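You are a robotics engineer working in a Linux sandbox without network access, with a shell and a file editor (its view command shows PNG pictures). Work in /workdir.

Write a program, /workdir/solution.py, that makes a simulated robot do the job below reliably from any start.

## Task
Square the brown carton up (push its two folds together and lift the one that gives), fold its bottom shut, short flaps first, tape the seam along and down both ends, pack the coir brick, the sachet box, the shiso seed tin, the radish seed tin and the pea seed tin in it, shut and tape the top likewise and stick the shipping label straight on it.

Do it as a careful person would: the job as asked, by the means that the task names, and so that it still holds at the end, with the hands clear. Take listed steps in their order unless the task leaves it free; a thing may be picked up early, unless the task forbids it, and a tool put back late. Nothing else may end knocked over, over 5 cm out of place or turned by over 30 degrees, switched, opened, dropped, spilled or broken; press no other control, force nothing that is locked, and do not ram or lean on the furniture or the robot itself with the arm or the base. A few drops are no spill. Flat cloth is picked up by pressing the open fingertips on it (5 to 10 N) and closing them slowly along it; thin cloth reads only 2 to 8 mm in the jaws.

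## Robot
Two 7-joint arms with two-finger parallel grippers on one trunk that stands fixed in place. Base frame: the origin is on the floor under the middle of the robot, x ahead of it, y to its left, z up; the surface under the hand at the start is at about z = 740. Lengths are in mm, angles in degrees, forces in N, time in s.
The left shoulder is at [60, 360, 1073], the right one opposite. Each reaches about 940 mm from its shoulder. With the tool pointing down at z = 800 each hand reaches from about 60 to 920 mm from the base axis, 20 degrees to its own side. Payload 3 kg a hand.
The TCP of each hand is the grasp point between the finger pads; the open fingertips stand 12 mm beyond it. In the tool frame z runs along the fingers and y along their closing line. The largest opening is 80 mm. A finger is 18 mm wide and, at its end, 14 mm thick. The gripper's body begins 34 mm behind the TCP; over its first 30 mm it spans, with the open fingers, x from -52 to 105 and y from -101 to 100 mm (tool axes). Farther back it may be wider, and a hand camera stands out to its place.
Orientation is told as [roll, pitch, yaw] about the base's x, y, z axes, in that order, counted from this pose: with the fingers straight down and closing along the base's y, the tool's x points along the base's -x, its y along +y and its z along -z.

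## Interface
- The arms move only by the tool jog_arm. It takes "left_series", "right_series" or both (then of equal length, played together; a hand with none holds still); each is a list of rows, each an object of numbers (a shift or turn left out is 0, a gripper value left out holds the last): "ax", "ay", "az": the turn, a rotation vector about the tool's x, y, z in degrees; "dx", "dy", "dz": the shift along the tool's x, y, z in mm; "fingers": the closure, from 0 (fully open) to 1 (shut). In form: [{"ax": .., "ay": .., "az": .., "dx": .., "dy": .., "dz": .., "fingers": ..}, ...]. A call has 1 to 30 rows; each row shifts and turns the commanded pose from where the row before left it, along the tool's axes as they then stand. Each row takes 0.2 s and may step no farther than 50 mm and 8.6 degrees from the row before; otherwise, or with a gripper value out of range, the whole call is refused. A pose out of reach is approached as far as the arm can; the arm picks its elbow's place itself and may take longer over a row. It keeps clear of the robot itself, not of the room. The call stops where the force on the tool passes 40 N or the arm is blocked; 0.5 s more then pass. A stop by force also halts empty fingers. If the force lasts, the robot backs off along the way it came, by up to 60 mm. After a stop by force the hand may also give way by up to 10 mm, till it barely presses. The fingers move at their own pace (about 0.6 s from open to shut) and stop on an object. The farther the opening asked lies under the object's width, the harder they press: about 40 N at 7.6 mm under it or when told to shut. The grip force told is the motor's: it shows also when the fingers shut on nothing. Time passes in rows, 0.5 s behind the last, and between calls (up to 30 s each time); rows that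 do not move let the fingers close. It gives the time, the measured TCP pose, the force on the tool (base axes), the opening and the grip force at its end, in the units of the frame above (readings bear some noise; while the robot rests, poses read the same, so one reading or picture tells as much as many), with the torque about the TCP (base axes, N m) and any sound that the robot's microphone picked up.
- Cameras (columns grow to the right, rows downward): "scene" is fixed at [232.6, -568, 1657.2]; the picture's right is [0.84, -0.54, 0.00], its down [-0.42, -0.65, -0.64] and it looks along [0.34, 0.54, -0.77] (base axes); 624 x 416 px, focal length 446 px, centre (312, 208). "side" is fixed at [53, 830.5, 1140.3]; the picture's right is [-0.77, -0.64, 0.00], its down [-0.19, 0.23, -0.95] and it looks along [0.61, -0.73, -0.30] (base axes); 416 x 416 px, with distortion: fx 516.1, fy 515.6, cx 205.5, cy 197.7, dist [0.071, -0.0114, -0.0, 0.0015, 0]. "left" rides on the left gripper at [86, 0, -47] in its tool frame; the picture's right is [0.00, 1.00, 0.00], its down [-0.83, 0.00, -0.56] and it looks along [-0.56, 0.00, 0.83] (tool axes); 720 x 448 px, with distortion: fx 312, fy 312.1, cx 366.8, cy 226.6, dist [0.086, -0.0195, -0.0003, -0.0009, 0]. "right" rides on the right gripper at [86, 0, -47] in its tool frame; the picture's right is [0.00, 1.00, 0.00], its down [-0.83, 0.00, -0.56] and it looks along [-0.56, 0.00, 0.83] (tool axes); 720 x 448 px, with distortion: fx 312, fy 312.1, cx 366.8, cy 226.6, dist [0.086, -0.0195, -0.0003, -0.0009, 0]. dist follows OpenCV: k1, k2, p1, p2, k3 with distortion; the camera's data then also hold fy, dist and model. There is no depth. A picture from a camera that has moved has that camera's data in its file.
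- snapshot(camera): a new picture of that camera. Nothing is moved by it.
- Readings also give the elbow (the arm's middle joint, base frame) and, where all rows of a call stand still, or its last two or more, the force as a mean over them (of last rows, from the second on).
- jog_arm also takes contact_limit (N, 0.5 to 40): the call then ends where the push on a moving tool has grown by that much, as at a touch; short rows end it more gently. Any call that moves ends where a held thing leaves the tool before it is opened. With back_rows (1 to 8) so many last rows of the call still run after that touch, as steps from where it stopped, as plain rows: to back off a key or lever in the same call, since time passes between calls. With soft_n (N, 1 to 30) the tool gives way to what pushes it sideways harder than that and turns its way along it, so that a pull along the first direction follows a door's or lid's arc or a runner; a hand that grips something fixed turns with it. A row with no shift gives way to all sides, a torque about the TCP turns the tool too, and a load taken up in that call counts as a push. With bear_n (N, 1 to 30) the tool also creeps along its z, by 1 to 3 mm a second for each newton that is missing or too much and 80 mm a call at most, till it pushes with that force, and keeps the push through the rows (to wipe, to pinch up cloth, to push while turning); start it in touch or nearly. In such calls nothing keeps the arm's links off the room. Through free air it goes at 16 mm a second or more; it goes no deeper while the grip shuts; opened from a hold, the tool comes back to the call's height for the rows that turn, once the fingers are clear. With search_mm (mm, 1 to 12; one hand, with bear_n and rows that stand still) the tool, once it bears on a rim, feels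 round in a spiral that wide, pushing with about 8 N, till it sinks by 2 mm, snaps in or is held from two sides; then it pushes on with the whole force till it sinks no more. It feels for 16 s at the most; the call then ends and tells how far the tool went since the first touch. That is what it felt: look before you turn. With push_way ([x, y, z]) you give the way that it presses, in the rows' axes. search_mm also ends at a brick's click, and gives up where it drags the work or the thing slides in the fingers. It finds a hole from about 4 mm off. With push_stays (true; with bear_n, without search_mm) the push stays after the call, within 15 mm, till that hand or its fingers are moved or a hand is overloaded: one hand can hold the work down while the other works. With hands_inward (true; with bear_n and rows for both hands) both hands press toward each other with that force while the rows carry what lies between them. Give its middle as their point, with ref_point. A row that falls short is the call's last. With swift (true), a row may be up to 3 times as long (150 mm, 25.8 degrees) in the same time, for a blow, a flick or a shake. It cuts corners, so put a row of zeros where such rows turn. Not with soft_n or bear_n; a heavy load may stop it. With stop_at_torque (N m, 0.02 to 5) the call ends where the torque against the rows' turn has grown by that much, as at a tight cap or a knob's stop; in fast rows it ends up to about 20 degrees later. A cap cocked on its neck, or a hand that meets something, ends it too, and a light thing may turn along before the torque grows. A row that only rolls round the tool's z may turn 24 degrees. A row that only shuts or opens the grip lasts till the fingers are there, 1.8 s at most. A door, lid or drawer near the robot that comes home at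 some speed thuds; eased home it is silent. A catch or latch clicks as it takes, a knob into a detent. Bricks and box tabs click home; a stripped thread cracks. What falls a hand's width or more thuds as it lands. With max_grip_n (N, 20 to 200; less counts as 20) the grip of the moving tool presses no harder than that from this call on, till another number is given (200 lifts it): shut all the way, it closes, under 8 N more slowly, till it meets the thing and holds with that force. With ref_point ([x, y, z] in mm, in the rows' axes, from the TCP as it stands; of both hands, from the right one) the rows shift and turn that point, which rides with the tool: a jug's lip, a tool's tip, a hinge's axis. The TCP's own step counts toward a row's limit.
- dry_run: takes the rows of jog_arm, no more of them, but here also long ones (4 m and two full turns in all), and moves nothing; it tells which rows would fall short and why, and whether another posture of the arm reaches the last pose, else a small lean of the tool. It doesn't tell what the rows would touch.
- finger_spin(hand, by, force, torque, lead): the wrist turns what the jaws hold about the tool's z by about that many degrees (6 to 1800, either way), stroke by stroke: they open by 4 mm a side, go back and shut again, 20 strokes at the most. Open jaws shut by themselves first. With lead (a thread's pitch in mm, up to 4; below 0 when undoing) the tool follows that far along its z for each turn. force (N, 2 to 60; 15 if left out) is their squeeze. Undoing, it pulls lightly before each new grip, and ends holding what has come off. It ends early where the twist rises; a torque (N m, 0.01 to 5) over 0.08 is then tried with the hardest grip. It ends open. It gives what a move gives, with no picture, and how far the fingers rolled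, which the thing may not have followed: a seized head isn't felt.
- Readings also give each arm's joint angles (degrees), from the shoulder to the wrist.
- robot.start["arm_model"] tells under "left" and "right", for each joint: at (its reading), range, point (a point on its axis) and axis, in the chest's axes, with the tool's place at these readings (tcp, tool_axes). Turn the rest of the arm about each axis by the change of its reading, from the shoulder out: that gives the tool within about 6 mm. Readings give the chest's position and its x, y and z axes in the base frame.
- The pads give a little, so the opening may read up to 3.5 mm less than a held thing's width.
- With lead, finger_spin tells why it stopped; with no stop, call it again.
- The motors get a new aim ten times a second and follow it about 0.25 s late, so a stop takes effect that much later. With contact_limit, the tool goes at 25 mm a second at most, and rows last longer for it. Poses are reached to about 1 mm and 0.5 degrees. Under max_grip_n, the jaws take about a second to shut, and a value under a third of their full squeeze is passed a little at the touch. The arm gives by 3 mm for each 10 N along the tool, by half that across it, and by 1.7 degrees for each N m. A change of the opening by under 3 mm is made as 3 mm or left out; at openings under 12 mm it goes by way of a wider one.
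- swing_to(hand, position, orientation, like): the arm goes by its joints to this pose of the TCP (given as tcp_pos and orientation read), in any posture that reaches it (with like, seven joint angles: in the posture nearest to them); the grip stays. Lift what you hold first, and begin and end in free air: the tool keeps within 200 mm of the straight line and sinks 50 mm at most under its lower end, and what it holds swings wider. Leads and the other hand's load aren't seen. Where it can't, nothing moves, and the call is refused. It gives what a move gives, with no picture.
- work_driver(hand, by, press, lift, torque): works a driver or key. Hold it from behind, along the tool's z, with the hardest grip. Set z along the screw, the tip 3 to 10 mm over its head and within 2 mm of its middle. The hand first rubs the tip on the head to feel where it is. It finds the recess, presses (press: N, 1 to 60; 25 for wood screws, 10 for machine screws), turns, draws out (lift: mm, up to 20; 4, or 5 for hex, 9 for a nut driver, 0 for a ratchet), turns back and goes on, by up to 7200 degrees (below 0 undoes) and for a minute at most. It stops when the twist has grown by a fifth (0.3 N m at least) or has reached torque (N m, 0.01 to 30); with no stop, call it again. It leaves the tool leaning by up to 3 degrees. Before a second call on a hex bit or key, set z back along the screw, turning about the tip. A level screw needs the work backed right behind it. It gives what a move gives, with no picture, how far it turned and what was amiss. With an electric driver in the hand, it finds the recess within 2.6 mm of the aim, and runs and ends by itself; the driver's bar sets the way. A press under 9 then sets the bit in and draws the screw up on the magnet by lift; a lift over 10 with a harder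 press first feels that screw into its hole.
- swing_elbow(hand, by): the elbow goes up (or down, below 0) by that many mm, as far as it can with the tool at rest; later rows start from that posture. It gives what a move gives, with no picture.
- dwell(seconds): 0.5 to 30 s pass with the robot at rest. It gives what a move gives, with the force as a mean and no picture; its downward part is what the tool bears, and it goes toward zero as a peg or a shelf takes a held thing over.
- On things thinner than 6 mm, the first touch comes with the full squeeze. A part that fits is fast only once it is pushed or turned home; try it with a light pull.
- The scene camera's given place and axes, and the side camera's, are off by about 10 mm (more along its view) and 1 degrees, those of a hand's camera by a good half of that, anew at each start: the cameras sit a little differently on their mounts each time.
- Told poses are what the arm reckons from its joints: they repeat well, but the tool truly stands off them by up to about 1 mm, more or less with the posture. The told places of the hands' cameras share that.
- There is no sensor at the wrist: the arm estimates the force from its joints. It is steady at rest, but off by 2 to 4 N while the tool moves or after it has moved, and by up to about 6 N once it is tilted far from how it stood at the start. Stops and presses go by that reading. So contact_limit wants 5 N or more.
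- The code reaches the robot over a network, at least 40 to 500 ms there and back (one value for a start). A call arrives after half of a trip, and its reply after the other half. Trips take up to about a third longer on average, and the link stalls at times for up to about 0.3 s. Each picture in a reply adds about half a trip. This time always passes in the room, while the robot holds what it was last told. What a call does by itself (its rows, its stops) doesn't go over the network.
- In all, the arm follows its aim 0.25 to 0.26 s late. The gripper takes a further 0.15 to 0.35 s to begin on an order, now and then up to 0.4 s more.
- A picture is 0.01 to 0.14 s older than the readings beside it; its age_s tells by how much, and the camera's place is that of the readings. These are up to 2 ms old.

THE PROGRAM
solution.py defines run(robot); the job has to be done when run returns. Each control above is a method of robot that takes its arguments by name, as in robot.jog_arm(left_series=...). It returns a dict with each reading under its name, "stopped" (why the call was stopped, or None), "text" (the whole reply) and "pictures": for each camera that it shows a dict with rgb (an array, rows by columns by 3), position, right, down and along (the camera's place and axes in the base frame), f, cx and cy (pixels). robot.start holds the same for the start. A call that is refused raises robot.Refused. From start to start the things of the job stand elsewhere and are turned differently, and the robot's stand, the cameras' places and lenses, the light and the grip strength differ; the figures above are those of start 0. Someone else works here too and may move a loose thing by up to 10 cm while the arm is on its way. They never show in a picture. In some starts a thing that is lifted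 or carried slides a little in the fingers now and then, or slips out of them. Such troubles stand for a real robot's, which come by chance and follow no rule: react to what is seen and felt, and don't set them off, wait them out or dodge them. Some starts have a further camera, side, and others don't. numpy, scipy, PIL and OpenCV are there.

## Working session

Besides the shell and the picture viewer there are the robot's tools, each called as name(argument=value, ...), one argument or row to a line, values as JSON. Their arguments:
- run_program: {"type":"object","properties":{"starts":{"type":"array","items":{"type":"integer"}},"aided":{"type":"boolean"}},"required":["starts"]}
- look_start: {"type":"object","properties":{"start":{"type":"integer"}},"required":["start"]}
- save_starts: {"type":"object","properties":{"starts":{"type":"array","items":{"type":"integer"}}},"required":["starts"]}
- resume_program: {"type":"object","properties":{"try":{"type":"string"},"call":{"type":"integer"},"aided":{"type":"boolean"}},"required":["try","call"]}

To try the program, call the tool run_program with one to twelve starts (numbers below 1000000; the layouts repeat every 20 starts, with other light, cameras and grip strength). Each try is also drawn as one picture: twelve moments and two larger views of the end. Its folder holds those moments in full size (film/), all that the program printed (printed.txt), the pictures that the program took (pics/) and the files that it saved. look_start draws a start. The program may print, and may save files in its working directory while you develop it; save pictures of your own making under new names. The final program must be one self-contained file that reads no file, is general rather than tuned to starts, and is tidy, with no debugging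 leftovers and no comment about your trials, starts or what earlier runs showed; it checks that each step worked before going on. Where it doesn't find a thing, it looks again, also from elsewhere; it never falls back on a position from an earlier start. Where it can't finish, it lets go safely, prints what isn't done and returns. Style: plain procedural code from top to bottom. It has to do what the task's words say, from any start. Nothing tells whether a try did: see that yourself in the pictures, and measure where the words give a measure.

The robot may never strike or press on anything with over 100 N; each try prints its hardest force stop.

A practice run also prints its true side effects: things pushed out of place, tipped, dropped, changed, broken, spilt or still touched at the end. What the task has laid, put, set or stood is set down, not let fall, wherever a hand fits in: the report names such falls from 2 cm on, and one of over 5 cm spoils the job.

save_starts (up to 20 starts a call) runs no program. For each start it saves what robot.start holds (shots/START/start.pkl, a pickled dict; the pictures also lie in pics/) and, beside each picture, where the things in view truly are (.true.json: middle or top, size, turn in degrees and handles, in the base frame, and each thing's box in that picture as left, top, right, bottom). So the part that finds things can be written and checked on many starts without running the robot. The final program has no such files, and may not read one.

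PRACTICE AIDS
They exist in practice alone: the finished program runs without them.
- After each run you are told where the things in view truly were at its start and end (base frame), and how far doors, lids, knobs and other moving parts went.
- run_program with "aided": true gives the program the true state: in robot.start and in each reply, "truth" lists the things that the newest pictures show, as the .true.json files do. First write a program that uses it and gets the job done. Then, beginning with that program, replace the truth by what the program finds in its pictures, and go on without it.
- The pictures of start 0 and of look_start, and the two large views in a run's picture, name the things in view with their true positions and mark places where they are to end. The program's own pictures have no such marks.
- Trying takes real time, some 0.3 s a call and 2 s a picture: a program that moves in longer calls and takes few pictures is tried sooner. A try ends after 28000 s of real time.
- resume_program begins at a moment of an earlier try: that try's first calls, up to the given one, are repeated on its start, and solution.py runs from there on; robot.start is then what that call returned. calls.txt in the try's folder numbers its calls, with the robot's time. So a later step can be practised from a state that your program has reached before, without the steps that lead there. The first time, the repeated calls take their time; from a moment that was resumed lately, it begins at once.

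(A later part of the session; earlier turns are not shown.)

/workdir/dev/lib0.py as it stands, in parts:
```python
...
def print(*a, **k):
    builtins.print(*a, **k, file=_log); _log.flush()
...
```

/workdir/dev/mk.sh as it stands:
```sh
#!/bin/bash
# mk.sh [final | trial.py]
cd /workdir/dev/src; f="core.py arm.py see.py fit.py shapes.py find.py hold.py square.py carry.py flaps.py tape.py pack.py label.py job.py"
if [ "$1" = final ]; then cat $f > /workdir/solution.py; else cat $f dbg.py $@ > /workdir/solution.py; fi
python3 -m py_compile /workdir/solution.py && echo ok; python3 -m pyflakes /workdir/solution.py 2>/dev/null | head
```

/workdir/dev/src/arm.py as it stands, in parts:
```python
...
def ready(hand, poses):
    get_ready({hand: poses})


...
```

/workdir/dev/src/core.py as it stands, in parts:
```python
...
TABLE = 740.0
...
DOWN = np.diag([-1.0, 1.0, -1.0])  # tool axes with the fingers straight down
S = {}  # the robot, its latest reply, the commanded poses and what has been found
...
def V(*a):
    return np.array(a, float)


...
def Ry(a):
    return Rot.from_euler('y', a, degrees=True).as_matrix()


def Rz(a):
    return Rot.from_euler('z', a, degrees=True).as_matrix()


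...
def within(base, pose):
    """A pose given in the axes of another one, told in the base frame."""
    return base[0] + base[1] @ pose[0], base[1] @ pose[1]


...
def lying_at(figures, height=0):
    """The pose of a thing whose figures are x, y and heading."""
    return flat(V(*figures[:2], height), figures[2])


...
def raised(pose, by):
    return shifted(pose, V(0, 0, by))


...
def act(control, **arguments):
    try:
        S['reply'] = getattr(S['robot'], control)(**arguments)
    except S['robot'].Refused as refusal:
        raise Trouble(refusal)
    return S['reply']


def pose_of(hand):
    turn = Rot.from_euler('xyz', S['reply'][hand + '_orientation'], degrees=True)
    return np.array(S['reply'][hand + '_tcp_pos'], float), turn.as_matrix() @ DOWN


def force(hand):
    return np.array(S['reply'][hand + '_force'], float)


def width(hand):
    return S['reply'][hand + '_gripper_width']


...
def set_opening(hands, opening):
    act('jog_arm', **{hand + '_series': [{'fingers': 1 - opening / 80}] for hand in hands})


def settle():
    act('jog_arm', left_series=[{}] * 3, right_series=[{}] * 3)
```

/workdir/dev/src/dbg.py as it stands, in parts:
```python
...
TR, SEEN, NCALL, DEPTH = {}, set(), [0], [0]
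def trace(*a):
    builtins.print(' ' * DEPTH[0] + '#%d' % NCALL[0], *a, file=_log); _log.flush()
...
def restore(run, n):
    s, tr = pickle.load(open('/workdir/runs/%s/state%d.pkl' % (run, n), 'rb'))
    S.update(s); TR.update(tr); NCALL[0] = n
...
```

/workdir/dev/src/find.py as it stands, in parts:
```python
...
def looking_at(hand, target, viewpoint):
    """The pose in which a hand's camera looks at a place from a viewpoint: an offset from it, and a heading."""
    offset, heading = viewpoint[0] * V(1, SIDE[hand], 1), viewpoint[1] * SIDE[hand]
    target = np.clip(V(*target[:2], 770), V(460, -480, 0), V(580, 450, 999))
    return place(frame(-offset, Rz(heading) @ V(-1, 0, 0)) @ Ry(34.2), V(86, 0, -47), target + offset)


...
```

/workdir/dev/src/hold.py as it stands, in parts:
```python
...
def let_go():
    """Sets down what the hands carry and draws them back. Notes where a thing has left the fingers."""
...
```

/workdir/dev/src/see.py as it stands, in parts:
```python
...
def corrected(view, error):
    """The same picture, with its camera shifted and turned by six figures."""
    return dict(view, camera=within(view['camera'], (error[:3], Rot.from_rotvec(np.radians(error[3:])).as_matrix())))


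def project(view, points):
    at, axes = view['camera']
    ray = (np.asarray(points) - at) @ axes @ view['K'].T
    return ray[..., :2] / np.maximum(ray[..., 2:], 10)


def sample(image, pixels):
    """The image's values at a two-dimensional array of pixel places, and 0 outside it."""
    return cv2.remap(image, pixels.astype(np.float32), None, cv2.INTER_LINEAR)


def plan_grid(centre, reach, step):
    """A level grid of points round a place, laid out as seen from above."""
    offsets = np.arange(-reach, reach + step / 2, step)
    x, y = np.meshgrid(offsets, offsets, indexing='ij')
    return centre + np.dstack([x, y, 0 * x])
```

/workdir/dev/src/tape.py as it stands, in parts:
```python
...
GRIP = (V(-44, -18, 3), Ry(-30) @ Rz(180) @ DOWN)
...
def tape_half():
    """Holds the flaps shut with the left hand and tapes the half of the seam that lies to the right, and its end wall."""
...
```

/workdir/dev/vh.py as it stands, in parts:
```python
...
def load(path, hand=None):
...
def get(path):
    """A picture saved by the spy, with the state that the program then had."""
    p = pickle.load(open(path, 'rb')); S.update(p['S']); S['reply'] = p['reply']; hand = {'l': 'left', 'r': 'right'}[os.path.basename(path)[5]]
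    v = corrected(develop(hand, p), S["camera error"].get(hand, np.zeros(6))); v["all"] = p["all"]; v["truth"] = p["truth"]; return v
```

```bash
cd /workdir/runs; cat 123_start411/log.txt; ls 123_start411/pics 122_start411/pics | head -20; grep -n "snap\|rip" 122_start411/log.txt | head
```

```text
#0 widths 0.0 25.2 [ 750.7 -298.1 1040.8] taken
#2 {}
#2 END t=582 cpu 0
122_start411/pics:
000_left.json
000_left.png
000_right.json
000_right.png
000_scene.json
000_scene.png
000_side.json
000_side.png
007_left.json
007_left.png
008_right.json
008_right.png
014_left.json
014_left.png
015_right.json
015_right.png
018_left.json
018_left.png
019_right.json
51: #327 ['heard: rip, snap, thud', 'stopped in row 5 (right hand): the held thing left the tool; the commanded pose is now the measured one']
```

```bash
cd /workdir/runs; cat > /tmp/gf.py <<'E'
import glob, pickle, sys
for d in sorted(glob.glob('/workdir/runs/1[0-9][0-9]_*')):
    out=[]
    for f in sorted(glob.glob(d+'/p*.pkl')):
        if not any(k in f for k in ('slide_of','look_for_gun','_pack','look_round','recover')): continue
        try: r=pickle.load(open(f,'rb'))['reply']
        except Exception: continue
        g=(r.get('left_grasp_force',0),r.get('right_grasp_force',0))
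        if max(g)>0: out.append((f.split('/')[-1][:12],g,r['right_gripper_width']))
    print(d.split('/')[-1], out[:1], out[-1:])
E
python3 /tmp/gf.py | cut -c1-200; cat 123_start411/pics/*right.json | head -c 600; ls 123_start411/pics
```

```text
100_start30 [] []
101_start22 [('p0671l_pack.', (0.1, 0.1), 80.1)] [('p1002l_slide', (0.1, 37.0), 0.3)]
101_start33 [] []
102_start22 [] []
103_start30 [] []
104_start30 [] []
105_start30 [('p0019l_look_', (24.6, 25.0), 0.0)] [('p0151l_look_', (24.7, 24.5), 0.0)]
106_start30 [('p0017l_look_', (25.2, 25.1), 0.0)] [('p0104l_look_', (23.8, 0.0), 79.8)]
107_start30 [('p0017l_look_', (25.1, 24.9), 0.0)] [('p0224l_look_', (0.0, 0.1), 80.1)]
108_start30 [('p0017l_look_', (24.9, 24.9), 0.0)] [('p0227l_pack.', (0.0, 0.1), 80.1)]
109_start204 [('p0018l_look_', (0.0, 0.1), 79.9)] [('p0929l_slide', (0.1, 23.1), 0.3)]
109_start207 [] []
109_start209 [('p0014l_look_', (0.1, 0.0), 80.0)] [('p0027r_look_', (0.1, 0.1), 80.0)]
109_start213 [('p0040l_look_', (0.0, 0.1), 80.1)] [('p0281r_look_', (0.1, 0.0), 80.1)]
110_start205 [('p0020l_look_', (0.1, 0.2), 79.9)] [('p0033r_look_', (0.1, 0.0), 79.9)]
110_start207 [('p0026l_look_', (0.1, 0.0), 80.0)] [('p0670l_pack.', (0.0, 0.1), 79.8)]
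110_start209 [('p0014l_look_', (0.1, 0.1), 80.0)] [('p0021r_look_', (0.0, 0.1), 80.0)]
110_start213 [('p0020l_look_', (0.2, 0.1), 80.1)] [('p0972l_slide', (0.0, 27.4), 0.3)]
111_start205 [] []
112_start205 [('p0020l_look_', (0.0, 0.1), 79.9)] [('p0996l_slide', (0.1, 28.8), 0.5)]
112_start209 [('p0014l_look_', (0.1, 0.0), 80.0)] [('p0021r_look_', (0.0, 0.1), 80.0)]
112_start212 [('p0014l_look_', (0.1, 0.0), 79.9)] [('p0605l_pack.', (0.0, 0.1), 79.7)]
112_start217 [('p0019l_look_', (0.2, 0.0), 80.0)] [('p0638l_look_', (31.5, 0.0), 79.7)]
113_start212 [('p0667l_look_', (27.7, 0.0), 79.7)] [('p0711l_look_', (0.1, 0.0), 79.7)]
114_start212 [('p0851l_look_', (28.5, 0.0), 79.7)] [('p1293l_look_', (0.0, 0.1), 79.7)]
115_start300 [] []
115_start301 [] []
116_start212 [('p0852l_recov', (28.1, 0.1), 79.7)] [('p0896l_pack.', (0.1, 0.1), 79.7)]
117_start212 [('p0560l_recov', (0.0, 0.1), 79.7)] [('p1320s_recov', (0.1, 0.1), 79.7)]
118_start212 [('p0646l_recov', (25.3, 0.0), 79.7)] [('p1334l_look_', (0.0, 0.1), 79.7)]
119_start205 [('p0610l_look_', (0.1, 0.0), 79.7)] [('p1531l_pack.', (0.1, 0.1), 79.7)]
120_start205 [('p0596l_recov', (0.0, 0.1), 79.7)] [('p0774l_look_', (0.1, 0.0), 79.7)]
121_start205 [('p0638l_recov', (0.1, 0.0), 79.7)] [('p1371l_pack.', (0.0, 0.1), 79.7)]
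122_start403 [('p0017l_look_', (0.0, 0.1), 80.1)] [('p0925l_slide', (0.1, 24.9), 0.3)]
122_start406 [('p0015l_look_', (0.1, 0.1), 79.9)] [('p0425r_look_', (0.1, 0.0), 79.9)]
122_start408 [('p0012l_look_', (0.0, 0.1), 79.9)] [('p1020l_slide', (0.1, 27.9), 0.3)]
122_start411 [('p0012l_look_', (0.0, 0.1), 79.9)] [('p0402r_look_', (0.1, 0.0), 79.9)]
122_start414 [('p0019l_look_', (0.1, 0.0), 79.9)] [('p0907l_slide', (0.1, 40.8), 0.4)]
122_start419 [('p0014l_look_', (0.1, 0.0), 80.0)] [('p0916l_slide', (0.1, 41.8), 0.2)]
123_start411 [] []
{"position": [662.7, -323.3, 1005.0], "right": [-0.4441, 0.5332, 0.7199], "down": [0.3994, -0.6015, 0.6919], "along": [0.802, 0.5948, 0.0541], "f": 312.0, "cx": 366.8, "cy": 226.6, "fy": 312.1, "dist": [0.086, -0.0195, -0.0003, -0.0009, 0], "model": "radial", "age_s": 0.022}374_scene.json
374_scene.png
375_scene.json
375_scene.png
376_right.json
376_right.png
```

```bash
cd /workdir/dev; ls /workdir/runs/122_start411/state*; cat > src/t1.py <<'E'
_go = go
def go(hand, *poses, **o):
    try: return _go(hand, *poses, **o)
    finally:
        if hand == 'right' and S['held']['right']:
            r = S['reply']; S['robot'].snapshot(camera='right'); t = TR.get('red tape gun')
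            p, R = pose_of('right')
            trace('go', traceback.extract_stack()[-2].name, traceback.extract_stack()[-2].lineno, 't %.1f' % r['clock'], p, 'F', force('right'), 'T', np.round(r['right_torque'], 2).tolist(), 'w', width('right'), r['right_grasp_force'], [l for l in r['text'].split('\n') if 'heard' in l], t and (GRIP[0] + GRIP[1] @ R.T @ (V(*t['centre']) - p), t['tilt']))
def trial():
    restore('122_start411', 278); S['seen at'] = None
    for k in range(3):
        try: tape_half()
        except Trouble:
            let_go(); break
E
./mk.sh t1.py
```

```text
/workdir/runs/122_start411/state0.pkl
/workdir/runs/122_start411/state105.pkl
/workdir/runs/122_start411/state124.pkl
/workdir/runs/122_start411/state140.pkl
/workdir/runs/122_start411/state157.pkl
/workdir/runs/122_start411/state177.pkl
/workdir/runs/122_start411/state240.pkl
/workdir/runs/122_start411/state258.pkl
/workdir/runs/122_start411/state278.pkl
/workdir/runs/122_start411/state328.pkl
/workdir/runs/122_start411/state340.pkl
/workdir/runs/122_start411/state355.pkl
/workdir/runs/122_start411/state357.pkl
/workdir/runs/122_start411/state371.pkl
/workdir/runs/122_start411/state373.pkl
/workdir/runs/122_start411/state387.pkl
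/workdir/runs/122_start411/state389.pkl
/workdir/runs/122_start411/state39.pkl
/workdir/runs/122_start411/state403.pkl
/workdir/runs/122_start411/state78.pkl
ok
```

resume_program(
  try="122_start411",
  call=278,
  aided=true,
)

```text
start 411: the program ran to its end; ended at 600 s after 87 calls; force stops 0; side effects: none; picture: runs/124_start411/film.png
truly, at the start (base frame, mm): brown carton middle [582.0, 53.0, 742.0], turned -95.0 degrees; coir brick middle [579.0, 254.0, 763.0], turned 98.0 degrees; brown carton inside top [538.0, 56.0, 818.0], turned -95.0 degrees; sachet box middle [719.0, 265.0, 761.0], turned 91.0 degrees; shiso seed tin middle [733.0, 361.0, 766.0], turned 87.0 degrees; radish seed tin middle [642.0, 353.0, 766.0], turned 97.0 degrees; pea seed tin middle [550.0, 346.0, 766.0], turned 107.0 degrees; shipping label middle [660.0, -506.0, 815.0], turned -94.0 degrees; picking board middle [645.0, 305.0, 743.0], turned 95.0 degrees; brown carton back bottom flap middle [481.0, -89.0, 751.0], turned to 0.0 degrees (shut 90.0, open 0.0); brown carton right bottom flap middle [482.0, -125.0, 744.0], turned to -0.0 degrees (shut 90.0, open 0.0); brown carton front bottom flap middle [494.0, 60.0, 742.0], turned to 0.0 degrees (shut 90.0, open 0.0); brown carton left wall middle [585.0, 88.0, 748.0], turned to 2.0 degrees (shut 90.0, open 0.0); brown carton left bottom flap middle [501.0, 95.0, 748.0], turned to 0.0 degrees (shut 90.0, open 0.0); brown carton back wall middle [570.0, -97.0, 751.0], turned to 178.0 degrees (shut 90.0, open 0.0); brown carton right wall middle [567.0, -132.0, 744.0], turned to 2.0 degrees (shut 90.0, open 0.0)
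truly, at the end (base frame, mm): brown carton middle [493.0, -103.0, 866.0], turned -51.0 degrees; coir brick middle [579.0, 254.0, 763.0], turned 98.0 degrees; brown carton inside top [553.0, -54.0, 911.0], turned -51.0 degrees; sachet box middle [719.0, 265.0, 761.0], turned 91.0 degrees; shiso seed tin middle [733.0, 361.0, 766.0], turned 87.0 degrees; radish seed tin middle [642.0, 353.0, 766.0], turned 97.0 degrees; pea seed tin middle [550.0, 346.0, 766.0], turned 107.0 degrees; shipping label middle [660.0, -506.0, 815.0], turned -94.0 degrees; brown carton left bottom flap middle [506.0, 1.0, 913.0], turned to 90.0 degrees (shut 90.0, open 0.0); brown carton front bottom flap middle [523.0, -79.0, 917.0], turned to 90.3 degrees (shut 90.0, open 0.0); brown carton back bottom flap middle [585.0, -32.0, 917.0], turned to 90.3 degrees (shut 90.0, open 0.0); brown carton left wall middle [483.0, 31.0, 866.0], turned to 88.5 degrees (shut 90.0, open 0.0); brown carton right bottom flap middle [601.0, -112.0, 913.0], turned to 90.0 degrees (shut 90.0, open 0.0); brown carton back wall middle [615.0, -8.0, 866.0], turned to 91.5 degrees (shut 90.0, open 0.0); brown carton right wall middle [625.0, -142.0, 866.0], turned to 88.5 degrees (shut 90.0, open 0.0); brown carton left top flap middle [483.0, 31.0, 782.0], turned to 0.0 degrees (shut 90.0, open 0.0)
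truly, parts that move: brown carton back bottom flap turns from 90 (shut) to 0 (open) degrees: 0 at the start, -88.9 to 90.3 on the way, 90.3 at the end; brown carton right bottom flap turns from 90 (shut) to 0 (open) degrees: -0 at the start, -0 to 150.4 on the way, 90 at the end; brown carton front bottom flap turns from 90 (shut) to 0 (open) degrees: 0 at the start, -87.6 to 90.3 on the way, 90.3 at the end; brown carton left wall turns from 90 (shut) to 0 (open) degrees: 2 at the start, 2 to 135 on the way, 88.5 at the end; brown carton left bottom flap turns from 90 (shut) to 0 (open) degrees: 0 at the start, 0 to 149.4 on the way, 90 at the end; brown carton back wall turns from 90 (shut) to 0 (open) degrees: 178 at the start, 45 to 178 on the way, 91.5 at the end; brown carton right wall turns from 90 (shut) to 0 (open) degrees: 2 at the start, 2 to 135 on the way, 88.5 at the end; brown carton back top flap turns from 90 (shut) to 0 (open) degrees: 0 at the start, -0.2 to 1.6 on the way, 0.6 at the end
```

```bash
cd /workdir/runs; cat 124_start411/log.txt | cut -c1-250
```

```text
#278 tape_half t=491
 #284 carton bottom up [553.8 -54.7 -50.3   0.9  89.8  90.   87.9  87. ] true [493.0, -103.0, 866.0] -51.0/90 baB=90 frB=90 leB=90 riB=90
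 #299 found tape gun q 1.01 [ 605.  -323.9   13.2] err [-1.   0.1  0.2]
 #302 close look red q 0.61 [2.3 0.3 0.3]
 #307 go take 824 t 531.0 [ 564.5 -350.4  792.3] F [ 0.6 -0.4 -2.8] T [-0.14, 0.43, -0.08] w 21.8 32.6 [] (array([ 2.4, -1.7, -1.1]), 0)
 #309 go follow 830 t 532.8 [ 564.9 -351.1  872.3] F [ 1.8  1.6 -3.3] T [-0.38, 0.58, -0.02] w 21.8 32.6 [] (array([ 2. , -1.9, -1.2]), 0)
 #311 go follow 830 t 537.4 [ 602.5 -384.  1030.9] F [ 1.1 -0.8 -4. ] T [0.25, 0.19, -0.05] w 21.8 32.9 [] (array([ 2.1, -1.7, -0.6]), 0)
 #313 go follow 830 t 542.6 [ 760.2 -310.6 1029. ] F [ 2.1  0.6 -5.3] T [-0.22, 0.03, 0.32] w 21.8 32.7 [] (array([ 1.6, -0.2, -0.3]), 90)
 #315 go roll_tape 1255 t 544.6 [ 740.9 -286.8  989.6] F [ 2.3  2.  -5.1] T [-0.18, 0.04, 0.24] w 21.8 32.7 [] (array([ 1.8,  0.7, -0.7]), 90)
 #317 go feel_for 1242 t 546.5 [ 737.6 -283.3  989.1] F [ 3.2 -0.1 -4.2] T [-0.17, 0.01, 0.39] w 21.8 32.4 [] (array([ 2.1, -0.1, -0.4]), 90)
 #319 go feel_for 1242 t 548.3 [ 737.5 -281.8  989.5] F [ 1.4  1.4 -5.4] T [-0.16, -0.16, 0.23] w 21.8 33.4 [] (array([ 1.9, -0.8, -0.8]), 90)
 #321 go feel_for 1242 t 550.0 [ 736.1 -280.4  989.6] F [ 1.6  0.2 -7.3] T [0.03, -0.19, 0.32] w 21.8 33.3 [] (array([ 1.5, -0.3, -0.9]), 90)
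 #323 go feel_for 1242 t 551.8 [ 735.1 -279.4  989.2] F [ 2.6  0.5 -4.8] T [-0.14, -0.05, 0.38] w 21.8 32.8 [] (array([ 1.9,  0.1, -0.9]), 90)
 #325 go feel_for 1242 t 553.5 [ 734.3 -278.6  989.1] F [ 3.5  1.2 -5.3] T [-0.21, -0.1, 0.35] w 21.8 32.5 [] (array([ 2.1, -0.2, -0.9]), 90)
 #327 go feel_for 1242 t 555.3 [ 733.3 -278.3  989.2] F [ 4.6  0.3 -4.7] T [-0.35, -0.2, 0.3] w 21.8 33.0 [] (array([ 1.6,  0.2, -1.4]), 90)
 #329 go feel_for 1246 t 556.7 [ 732.5 -277.9  989.6] F [ 5.  -3.3 -3.5] T [-0.62, -0.34, 0.22] w 21.8 32.9 ['heard: rip'] (array([ 1.9,  0.3, -1. ]), 90)
 #330 felt -1.5 [ 5.1 -2.9 -4. ] FL [-0.9  1.  16.5]
 #332 go roll_tape 1257 t 560.1 [ 731.9 -277.5  964.2] F [ 6.1 -4.5 -5. ] T [-0.53, -0.39, 0.4] w 21.8 33.0 ['heard: rip'] (array([ 1.2,  0.3, -1.1]), 90)
 #334 go roll_tape 1258 t 563.3 [ 732.3 -277.  1016.1] F [ 4.9 -2.4 -6.9] T [-0.52, -0.36, 0.34] w 21.8 32.7 ['heard: rip'] (array([ 1. ,  0.4, -0.6]), 90)
 #336 go roll_tape 1259 t 567.8 [ 676.2 -208.9 1109.3] F [ 3.2  1.3 -5. ] T [-0.13, 0.11, 0.14] w 21.8 32.2 [] (array([ 2. , -0.2, -1.2]), 90)
 #338 go feel_for 1242 t 569.9 [ 677.  -209.1 1102.2] F [ 0.9  2.2 -5. ] T [-0.2, 0.04, 0.05] w 21.8 33.0 [] (array([ 1.6,  0.5, -0.8]), 90)
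 #340 go feel_for 1242 t 571.7 [ 677.2 -209.  1101.5] F [ 0.5  1.3 -5. ] T [-0.16, -0.01, 0.08] w 21.8 32.9 [] (array([ 1.9,  0.5, -0.6]), 90)
 #342 go feel_for 1242 t 573.5 [ 676.9 -208.8 1099.8] F [ 1.6  0.  -3.9] T [-0.21, 0.07, 0.29] w 21.8 33.4 [] (array([ 1.4, -0.1, -1.3]), 90)
 #344 go feel_for 1242 t 575.2 [ 677.  -208.5 1098. ] F [ 2.8 -0.6 -4.3] T [-0.14, 0.12, 0.4] w 21.8 33.2 [] (array([ 1.6,  0.1, -1.1]), 90)
 #346 go feel_for 1242 t 577.0 [ 676.8 -209.2 1096.6] F [ 2.4  1.1 -4.3] T [-0.18, 0.12, 0.33] w 21.8 32.7 [] (array([ 2. ,  0.6, -1. ]), 90)
 #348 go feel_for 1242 t 578.8 [ 676.7 -208.8 1095.5] F [ 1.5  1.3 -3.7] T [-0.29, 0.08, 0.24] w 21.8 32.8 [] (array([ 2. ,  0.2, -1.5]), 90)
 #350 go feel_for 1242 t 580.5 [ 676.8 -209.1 1094.7] F [ 3.   0.2 -1.2] T [0.01, 0.2, 0.38] w 21.8 32.6 [] (array([ 2.4, -0.2, -0.8]), 90)
 #352 go feel_for 1246 t 581.9 [ 677.  -209.7 1093.3] F [ 2.8 -0.4  3.2] T [0.27, 0.42, 0.39] w 21.8 32.2 ['heard: rip'] (array([ 2.1, -0.4, -0.9]), 90)
 #353 felt -3.0 [ 2.8 -0.5  3.1] FL [-0.3  0.2 15.9]
 #355 go roll_tape 1261 t 588.3 [ 603.6 -121.5 1093.1] F [ 2.5 -1.1  3.1] T [0.47, 0.44, 0.27] w 21.8 33.1 ['heard: rip, rip, rip'] (array([ 1.7, -0.1, -1.2]), 90)
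 #357 go roll_tape 1262 t 591.7 [ 690.6 -227.3 1123.2] F [ 1.5 -0.2 -4.3] T [-0.05, -0.05, 0.2] w 21.8 33.4 ['heard: snap'] (array([ 2.3,  0.3, -1. ]), 90)
 #358 ['stopped in row 5 (right hand): the held thing left the tool; the commanded pose is now the measured one']
 #359 go put_back 842 t 594.0 [ 751.9 -300.5 1039.5] F [ 1.1  1.  -1.6] T [0.09, 0.0, 0.2] w 0.0 25.3 [] (array([   6.2, -114.2,   -0.3]), 90)
 #359 TROUBLE stopped in row 5 (right hand): the held thing left the tool; the commanded pose is now the measured one [('tape_half', 1293), ('put_back', 842), ('go', 1787), ('go', 189)] L [526.2 -21.4 924.6] [ 0.2 -1.3  3.6] R [ 751.9 -300.5 1039.5] 
#360 let_go t=594
#365 END t=600 cpu 3
```

```bash
cd /workdir/dev; cat vh.py | head -40; ls /workdir/runs/122_start406/p03[67]*; ls /workdir/runs/122_start411/p03[45]*; cat > /tmp/a.py <<'E'
import pickle, glob, numpy as np
from PIL import Image
fs=sorted(glob.glob('/workdir/runs/122_start406/p03[67]*r_look_round.pkl'))[:3]+sorted(glob.glob('/workdir/runs/122_start411/p03[45]*r_look_round.pkl'))[:3]
ims=[pickle.load(open(f,'rb'))['rgb'] for f in fs]
im=np.hstack([np.vstack(ims[:3]),np.vstack(ims[3:])]); Image.fromarray(im).save('/tmp/m.png'); print(im.shape)
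print(pickle.load(open(fs[0],'rb'))['all']['red tape gun'], pickle.load(open(fs[3],'rb'))['all']['red tape gun'])
E
python3 /tmp/a.py
```

```text
import warnings; warnings.filterwarnings('ignore')
# offline vision harness
import os; os.environ['OMP_NUM_THREADS']='1'; os.environ['OPENBLAS_NUM_THREADS']='1'
import pickle, glob, sys, time
for _f in ('core', 'see', 'fit', 'shapes', 'find', 'tape', 'pack', 'label'):
    if os.path.exists('/workdir/dev/src/%s.py' % _f): exec(compile(open('/workdir/dev/src/%s.py' % _f).read(), _f, 'exec'))
cv2.setNumThreads(1)
np.set_printoptions(precision=1, suppress=True, linewidth=200)
def trace(*a): pass
S['at'] = {}; S['camera error'] = {h: np.zeros(6) for h in HANDS}; S['grey'] = {h: np.ones(3) for h in HANDS}
def load(path, hand=None):
    p = pickle.load(open(path, 'rb'))
    st = p['state']
    hand = min(HANDS, key=lambda h: np.linalg.norm(st[h][0] + st[h][1] @ V(86, 0, -47) - p['position']))
    name = os.path.basename(path)
    w = p.get('opening')
    if w is None:
        w = 80 if name.startswith(('sv', 'label')) else 44 if name.startswith('gunnear') else 22 if name.startswith(('grip', 'near', 'back')) else 52 if name.startswith(('held', 'in')) else 70
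        if name.startswith(('box', 'done')) and p['rgb'][370:400, 350:385].mean() < 0.45 * np.median(p['rgb'][:100, 300:420]): w = 0
    S['reply'] = {hand + '_tcp_pos': st[hand][0], hand + '_orientation': Rot.from_matrix(st[hand][1] @ DOWN).as_euler('xyz', degrees=True), hand + '_gripper_width': w}
    v = corrected(develop(hand, p), S['camera error'][hand]); v['truth'] = {t['name']: t for t in p['truth'] or []}; v['all'] = p['all']; v['state'] = st; v['path'] = path
    return v
def use(run):
    c = pickle.load(open(run + '/cal2.pkl', 'rb')); S['camera error'] = c['camera error']; S['grey'] = c['grey']
SURVEYS = sorted(glob.glob('/workdir/runs/09[67]_start1??'))
FULL = sorted(glob.glob('/workdir/runs/09[45]_start*'))
def draw(v, parts, colour=None, z=2, crop=True):
    im = np.clip(v['rgb'] / S['grey'][v['hand']] * 110, 0, 255).astype(np.uint8)[:, :, ::-1]
    im = cv2.resize(im, None, fx=z, fy=z, interpolation=cv2.INTER_CUBIC)
    b, n, px, ok, _ = edges(parts, v, colour, 3)
    P = project(v, b @ np.concatenate(parts))
    for p, q, o in zip(P, px, ok):
        good = o > 0 and np.linalg.norm(p - q) < 1.3
        cv2.circle(im, tuple(np.int32((p + .5) * z - .5 + .5)), 1, (0, 255, 0) if good else (255, 0, 255), -1)
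    if crop and len(P):
        lo = np.maximum(P.min(0) - 25, 0).astype(int) * z; hi = (P.max(0) + 25).astype(int) * z
        im = im[lo[1]:hi[1], lo[0]:hi[0]]
    return im
def show(ims, cols=4, w=480):
    ims = [cv2.resize(i, None, fx=min(w / i.shape[1], w * .8 / i.shape[0]), fy=min(w / i.shape[1], w * .8 / i.shape[0]), interpolation=cv2.INTER_AREA) for i in ims]
/workdir/runs/122_start406/p0364l_find_carton.pkl
/workdir/runs/122_start406/p0365r_find_carton.pkl
/workdir/runs/122_start406/p0369r_look_round.pkl
/workdir/runs/122_start406/p0371r_look_round.pkl
/workdir/runs/122_start406/p0373r_look_round.pkl
/workdir/runs/122_start406/p0375r_look_round.pkl
/workdir/runs/122_start406/p0377r_look_round.pkl
/workdir/runs/122_start406/p0378s_achieve.pkl
/workdir/runs/122_start411/p0340r_find_carton.pkl
/workdir/runs/122_start411/p0346r_look_round.pkl
/workdir/runs/122_start411/p0348r_look_round.pkl
/workdir/runs/122_start411/p0350r_look_round.pkl
/workdir/runs/122_start411/p0352r_look_round.pkl
/workdir/runs/122_start411/p0354r_look_round.pkl
/workdir/runs/122_start411/p0355s_achieve.pkl
(1344, 1440, 3)
{'name': 'red tape gun', 'centre': [718.0, -154.0, 972.0], 'size': [307.0, 125.0, 58.0], 'yaw': 130.0, 'tilt': 90, 'foot_top_z': [820.0, 1125.0], 'handles': [[753.0, -195.0, 1051.0]]} {'name': 'red tape gun', 'centre': [756.0, -384.0, 767.0], 'size': [307.0, 125.0, 58.0], 'yaw': 121.0, 'tilt': 176, 'foot_top_z': [727.0, 808.0], 'handles': [[789.0, -473.0, 761.0]]}
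```

View /tmp/m.png

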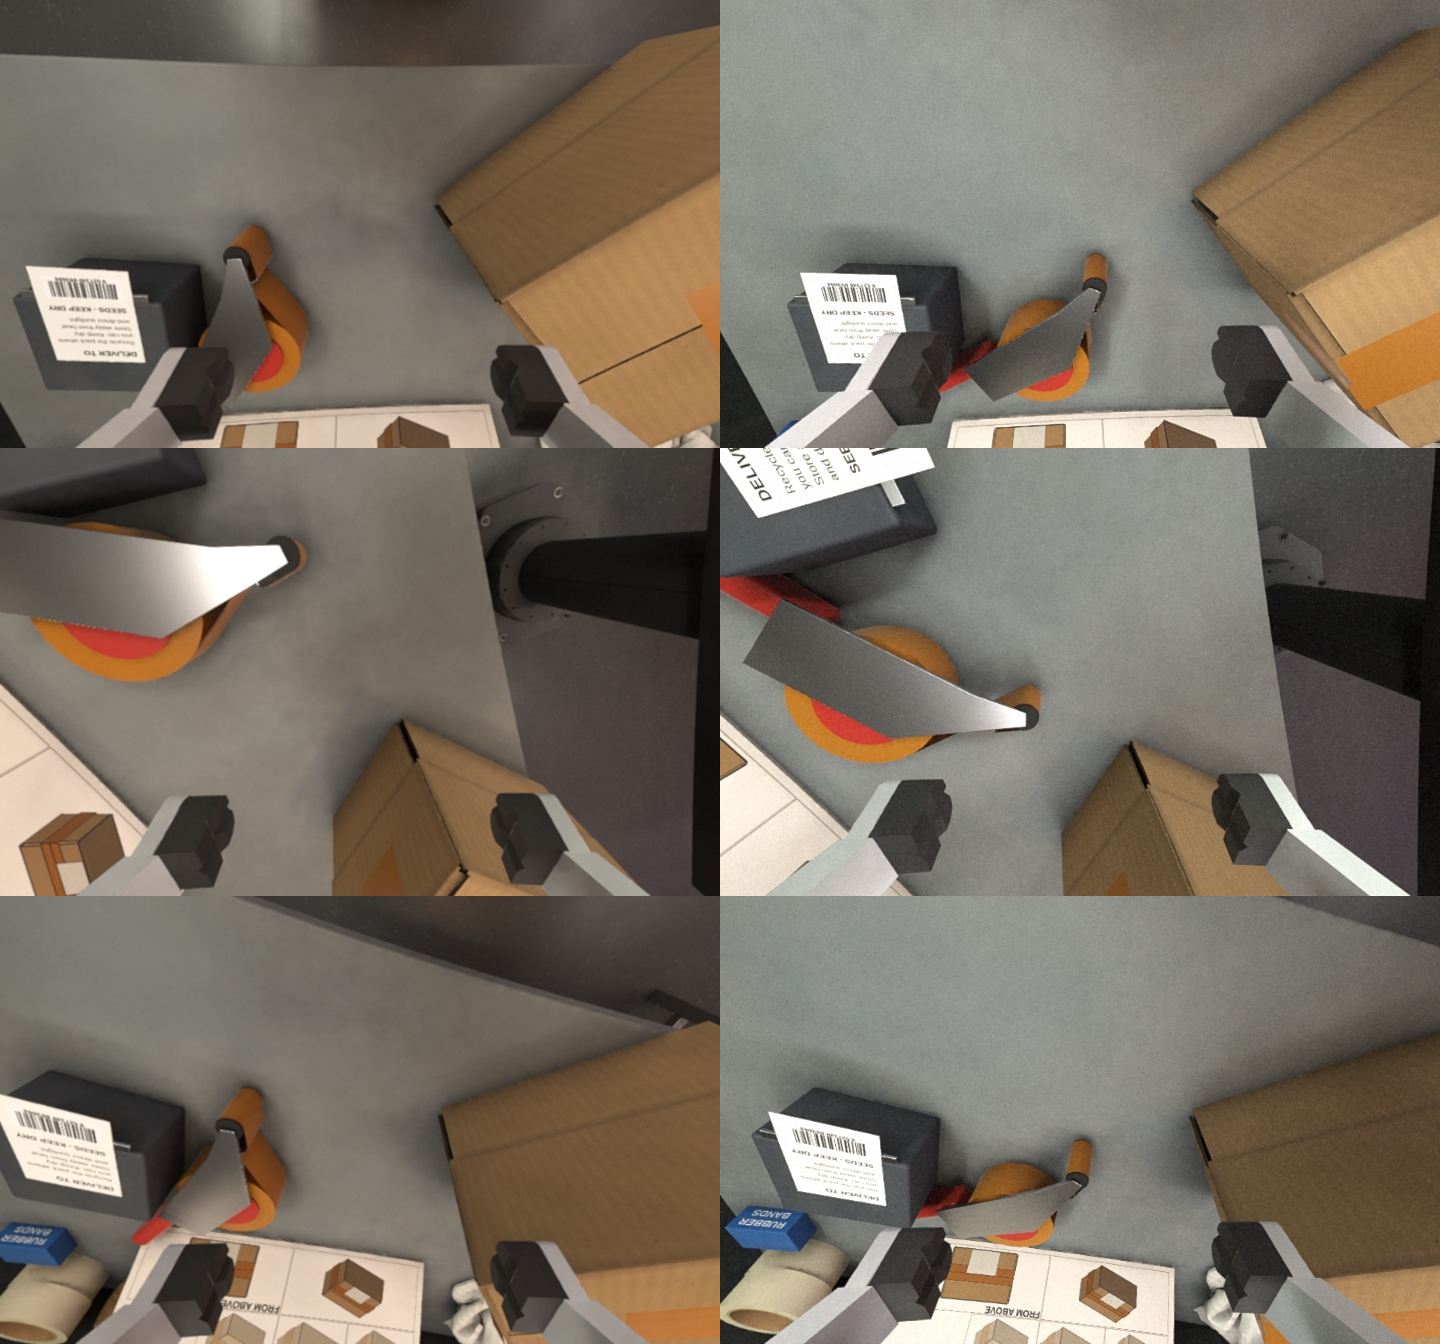

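```bash
cd /workdir/dev; sed -n 40,80p vh.py; cat > /tmp/a.py <<'E'
import sys; sys.path.insert(0,'/workdir/dev')
from vh import *
S['upturned']={}
ims=[]
for run in ('122_start406','122_start411','122_start419','112_start205','122_start403','122_start414'):
    fs=sorted(glob.glob('/workdir/runs/%s/p00[0-3]*r_look_round.pkl'%run))
    st=pickle.load(open(sorted(glob.glob('/workdir/runs/%s/state*.pkl'%run),key=lambda f:int(f.split('state')[1][:-4]))[2],'rb'))[0]
    L=st['at']['label']; print(run,L,st['at']['tape gun'],st['spot'])
    row=[]
    for k,z in ((4,813),(1,740),(2,740)):
        v=get(fs[k]); v=corrected(v,st['camera error']['right']) if not np.any(S['camera error'].get('right',0)) else v
        g=plan_grid(V(L[0]+40,L[1]+130,z),260,1.25)
        im=np.clip(sample(v['rgb'],project(v,g)),0,255).astype(np.uint8)[:,:,::-1].copy()
        for d in range(-200,301,50):
            i=int((d-40+260)/1.25); cv2.line(im,(0,i),(416,i),(0,255,255) if d==0 else (90,160,90),1)
        for d in range(-100,351,50):
            i=int((d-130+260)/1.25); cv2.line(im,(i,0),(i,416),(0,255,255) if d==0 else (90,160,90),1)
        row.append(im)
    ims.append(np.vstack(row))
cv2.imwrite('/tmp/m.png',np.hstack(ims[:4]))
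E
python3 /tmp/a.py
```

```text
    ims = [cv2.resize(i, None, fx=min(w / i.shape[1], w * .8 / i.shape[0]), fy=min(w / i.shape[1], w * .8 / i.shape[0]), interpolation=cv2.INTER_AREA) for i in ims]
    h = max(i.shape[0] for i in ims)
    out = np.zeros((h * -(-len(ims) // cols), w * cols, 3), np.uint8)
    for k, im in enumerate(ims): out[k // cols * h:k // cols * h + im.shape[0], k % cols * w:k % cols * w + im.shape[1]] = im
    cv2.imwrite('/tmp/m.png', out)
def tp(t, off=0): return V(*t['centre'][:2], t['yaw'] + off)
HALF_LENGTH, HALF_WIDTH, BOTTOM_UP, UPRIGHT = 113.75, 78.5, 918.75, 845.5
def carton_truth(v):
    A, st = v['all'], v['state']; c = A['brown carton']; h = nearest(c['yaw'], st['heading'], 180)
    p = V(*c['centre'][:2], 0); side = np.sign((Rz(h).T @ (p - st['centre']))[1]); ctr = p - Rz(h) @ V(0, side * 77, 0); shear = 0
    for wn in ('right', 'left'):
        o = Rz(h).T @ (V(*A['brown carton %s wall' % wn]['centre'][:2], 0) - ctr)
        if abs(abs(o[0]) - 112) < 8 and abs(o[1]) < 3 and 'brown carton %s wall' % wn in v['truth2']:
            d = o[0] - np.sign(o[0]) * 112; ctr = ctr + Rz(h) @ V(d, 0, 0); shear = -np.degrees(d / 77 * side); break
    which = 'bottom' if st['top'] > 900 else 'top'; fl = [np.nan] * 4
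    for wn in ('front', 'back', 'left', 'right'):
        n = 'brown carton %s %s flap' % (wn, which); t = A.get(n)
        if t and n in v['truth2']:
            o = Rz(h).T @ (V(*t['centre'][:2], 0) - ctr)
            fl[(0 if o[1] > 0 else 1) if wn in ('front', 'back') else (2 if o[0] < 0 else 3)] = t['now']
    return np.r_[ctr[:2], h, shear, fl]
def pair(f):
    vs = [load(f), load(f[:-5] + 'r.pkl')]; vs[1]['truth2'] = {**vs[0]['truth'], **vs[1]['truth']}; S['top'] = vs[1]['state']['top']
    return vs

def get(path):
    """A picture saved by the spy, with the state that the program then had."""
    p = pickle.load(open(path, 'rb')); S.update(p['S']); S['reply'] = p['reply']; hand = {'l': 'left', 'r': 'right'}[os.path.basename(path)[5]]
    v = corrected(develop(hand, p), S["camera error"].get(hand, np.zeros(6))); v["all"] = p["all"]; v["truth"] = p["truth"]; return v
122_start406 [ 648.5 -405.7   -5.1] [ 630.6 -234.6    7.4] [550.   45.4   0. ]
122_start411 [ 660.4 -505.4   -3.2] [ 605.5 -322.3   12.8] [560.4 -50.3   0. ]
122_start419 [ 571.9 -450.2   -0.2] [ 528.3 -284.    13.5] [550.  -8.   0.]
112_start205 [ 482.6 -408.5   -0.7] [ 498.1 -235.6   10.6] [497.6  56.4   0. ]
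122_start403 [ 662.1 -518.     8.3] [ 650.6 -331.3   13.2] [562.1 -51.3   0. ]
122_start414 [ 671.8 -456.5   -8.6] [ 598.  -289.3   10.1] [571.8 -17.3   0. ]
```

View /tmp/m.png

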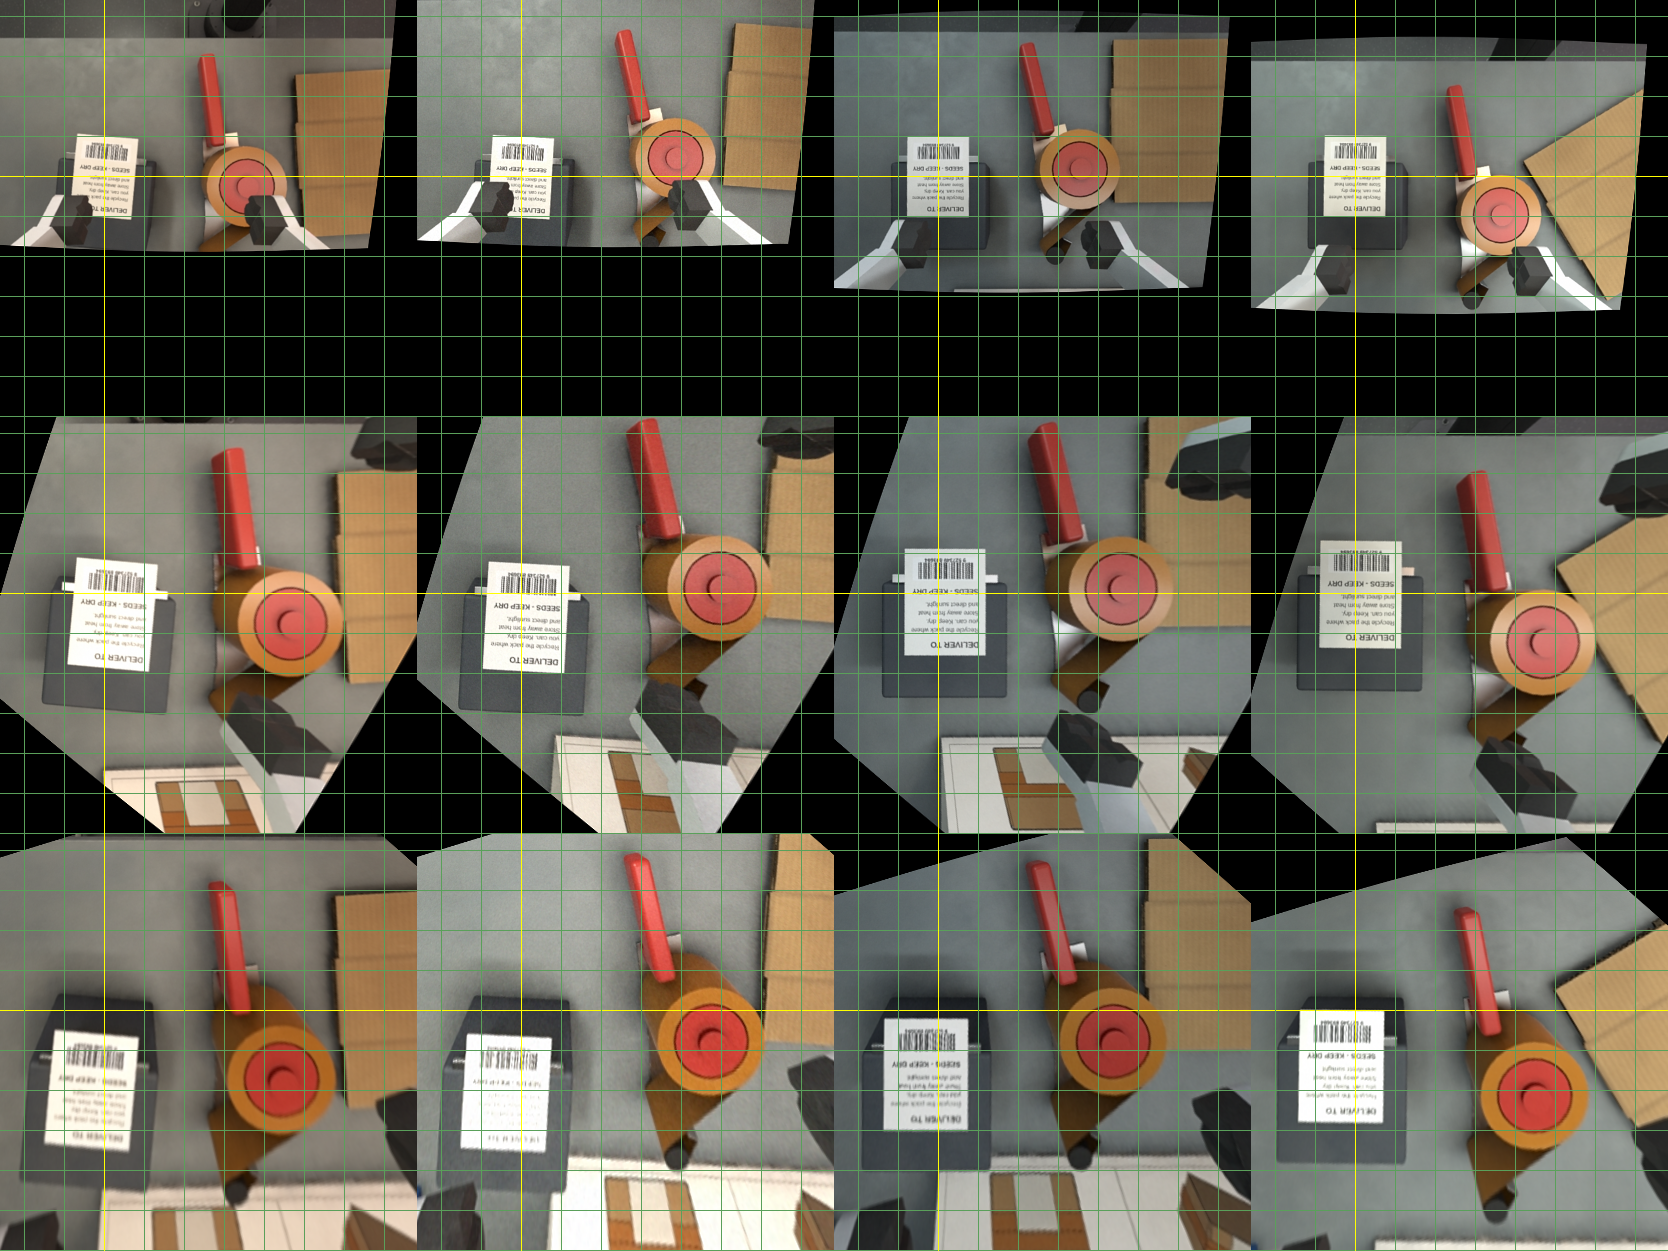

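```bash
cd /workdir/dev; cat > src/t1.py <<'E'
def tg(what):
    for cam in ('scene', 'left', 'right'): S['robot'].snapshot(camera=cam)
    t = TR.get('red tape gun'); r = S['reply']
    trace(what, S['right'][0], 'F', force('right'), 'w', width('right'), r['right_grasp_force'], t and (t['centre'], t['yaw'], t['tilt'], t['handles']), 'red tape gun' in SEEN)
def trial():
    restore('122_start411', 278); S['seen at'] = None
    gun = S['at']['tape gun']; trace(gun)
    G = lying_at(gun, TABLE)
    def tail(slope, lean, spin=0, up=0):
        return within(G, (V(150, -18, 0) + Ry(slope) @ V(-280, 0, 29) + V(0, 0, up), Ry(lean) @ Rz(spin) @ DOWN))
    way = [tail(s, 0) for s in range(0, 81, 10)]
    ready('left', [looking_at('left', gun, (V(-150, 250, 300), -120))])
    ready('right', [raised(way[0], 170)] + way + [tail(80, 0, s, 40) for s in (-60, -120, -180)])
    go('right', raised(way[0], 45), opening=44); go('right', way[0], mm=4)
    act('jog_arm', right_series=[{'fingers': 1}], max_grip_n=20); settle(); tg('gripped')
    for k in (1, 2, 4, 6, 8):
        go('right', *way[k - 1:k + 1], mm=8); tg('slope %d' % (10 * k))
    go('right', tail(80, 0, 0, 40), mm=8); tg('up')
    for lean in (-15, -30, -45): go('right', tail(80, lean, 0, 40), deg=4); tg('lean %d' % lean)
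    go('right', tail(60, -45), mm=8); tg('down')
    for s in (45, 30, 15, 0): go('right', tail(s, -0.75 * s), mm=8); tg('slope %d' % s)
    set_opening(['right'], 44); go('right', raised(S['right'], 150)); tg('end')
E
./mk.sh t1.py
```

```text
ok
```

resume_program(
  try="122_start411",
  call=278,
  aided=true,
)

```text
start 411: the program ran to its end; ended at 569 s after 68 calls; force stops 0; side effects: kit gun is still touched; picture: runs/125_start411/film.png
truly, at the start (base frame, mm): brown carton middle [582.0, 53.0, 742.0], turned -95.0 degrees; coir brick middle [579.0, 254.0, 763.0], turned 98.0 degrees; brown carton inside top [538.0, 56.0, 818.0], turned -95.0 degrees; sachet box middle [719.0, 265.0, 761.0], turned 91.0 degrees; shiso seed tin middle [733.0, 361.0, 766.0], turned 87.0 degrees; radish seed tin middle [642.0, 353.0, 766.0], turned 97.0 degrees; pea seed tin middle [550.0, 346.0, 766.0], turned 107.0 degrees; shipping label middle [660.0, -506.0, 815.0], turned -94.0 degrees; picking board middle [645.0, 305.0, 743.0], turned 95.0 degrees; brown carton back bottom flap middle [481.0, -89.0, 751.0], turned to 0.0 degrees (shut 90.0, open 0.0); brown carton right bottom flap middle [482.0, -125.0, 744.0], turned to -0.0 degrees (shut 90.0, open 0.0); brown carton front bottom flap middle [494.0, 60.0, 742.0], turned to 0.0 degrees (shut 90.0, open 0.0); brown carton left wall middle [585.0, 88.0, 748.0], turned to 2.0 degrees (shut 90.0, open 0.0); brown carton left bottom flap middle [501.0, 95.0, 748.0], turned to 0.0 degrees (shut 90.0, open 0.0); brown carton back wall middle [570.0, -97.0, 751.0], turned to 178.0 degrees (shut 90.0, open 0.0); brown carton right wall middle [567.0, -132.0, 744.0], turned to 2.0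 degrees (shut 90.0, open 0.0)
truly, at the end (base frame, mm): brown carton middle [493.0, -103.0, 866.0], turned -51.0 degrees; coir brick middle [579.0, 254.0, 763.0], turned 98.0 degrees; brown carton inside top [552.0, -54.0, 911.0], turned -51.0 degrees; sachet box middle [719.0, 265.0, 761.0], turned 91.0 degrees; shiso seed tin middle [733.0, 361.0, 766.0], turned 87.0 degrees; radish seed tin middle [642.0, 353.0, 766.0], turned 97.0 degrees; pea seed tin middle [550.0, 346.0, 766.0], turned 107.0 degrees; shipping label middle [660.0, -506.0, 815.0], turned -94.0 degrees; brown carton front bottom flap middle [523.0, -79.0, 917.0], turned to 90.3 degrees (shut 90.0, open 0.0); red tape gun middle [638.0, -317.0, 828.0], turned 12.0 degrees; brown carton left bottom flap middle [506.0, 1.0, 913.0], turned to 90.0 degrees (shut 90.0, open 0.0); brown carton right bottom flap middle [601.0, -112.0, 913.0], turned to 90.0 degrees (shut 90.0, open 0.0); brown carton back bottom flap middle [585.0, -32.0, 917.0], turned to 90.2 degrees (shut 90.0, open 0.0); brown carton right wall middle [625.0, -142.0, 866.0], turned to 88.5 degrees (shut 90.0, open 0.0); brown carton left wall middle [483.0, 31.0, 866.0], turned to 88.5 degrees (shut 90.0, open 0.0); brown carton front top flap middle [493.0, -103.0, 778.0], turned to 0.3 degrees (shut 90.0, open 0.0)
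truly, parts that move: brown carton back bottom flap turns from 90 (shut) to 0 (open) degrees: 0 at the start, 0 to 90.2 on the way, 90.2 at the end; brown carton right bottom flap turns from 90 (shut) to 0 (open) degrees: -0 at the start, -0 to 90 on the way, 90 at the end; brown carton front bottom flap turns from 90 (shut) to 0 (open) degrees: 0 at the start, 0 to 90.3 on the way, 90.3 at the end; brown carton left wall turns from 90 (shut) to 0 (open) degrees: 2 at the start, 2 to 88.5 on the way, 88.5 at the end; brown carton left bottom flap turns from 90 (shut) to 0 (open) degrees: 0 at the start, 0 to 90 on the way, 90 at the end; brown carton back wall turns from 90 (shut) to 0 (open) degrees: 178 at the start, 91.5 to 178 on the way, 91.5 at the end; brown carton right wall turns from 90 (shut) to 0 (open) degrees: 2 at the start, 2 to 88.5 on the way, 88.5 at the end; brown carton left top flap turns from 90 (shut) to 0 (open) degrees: 0 at the start, 0 to 0 on the way, 0 at the end
```

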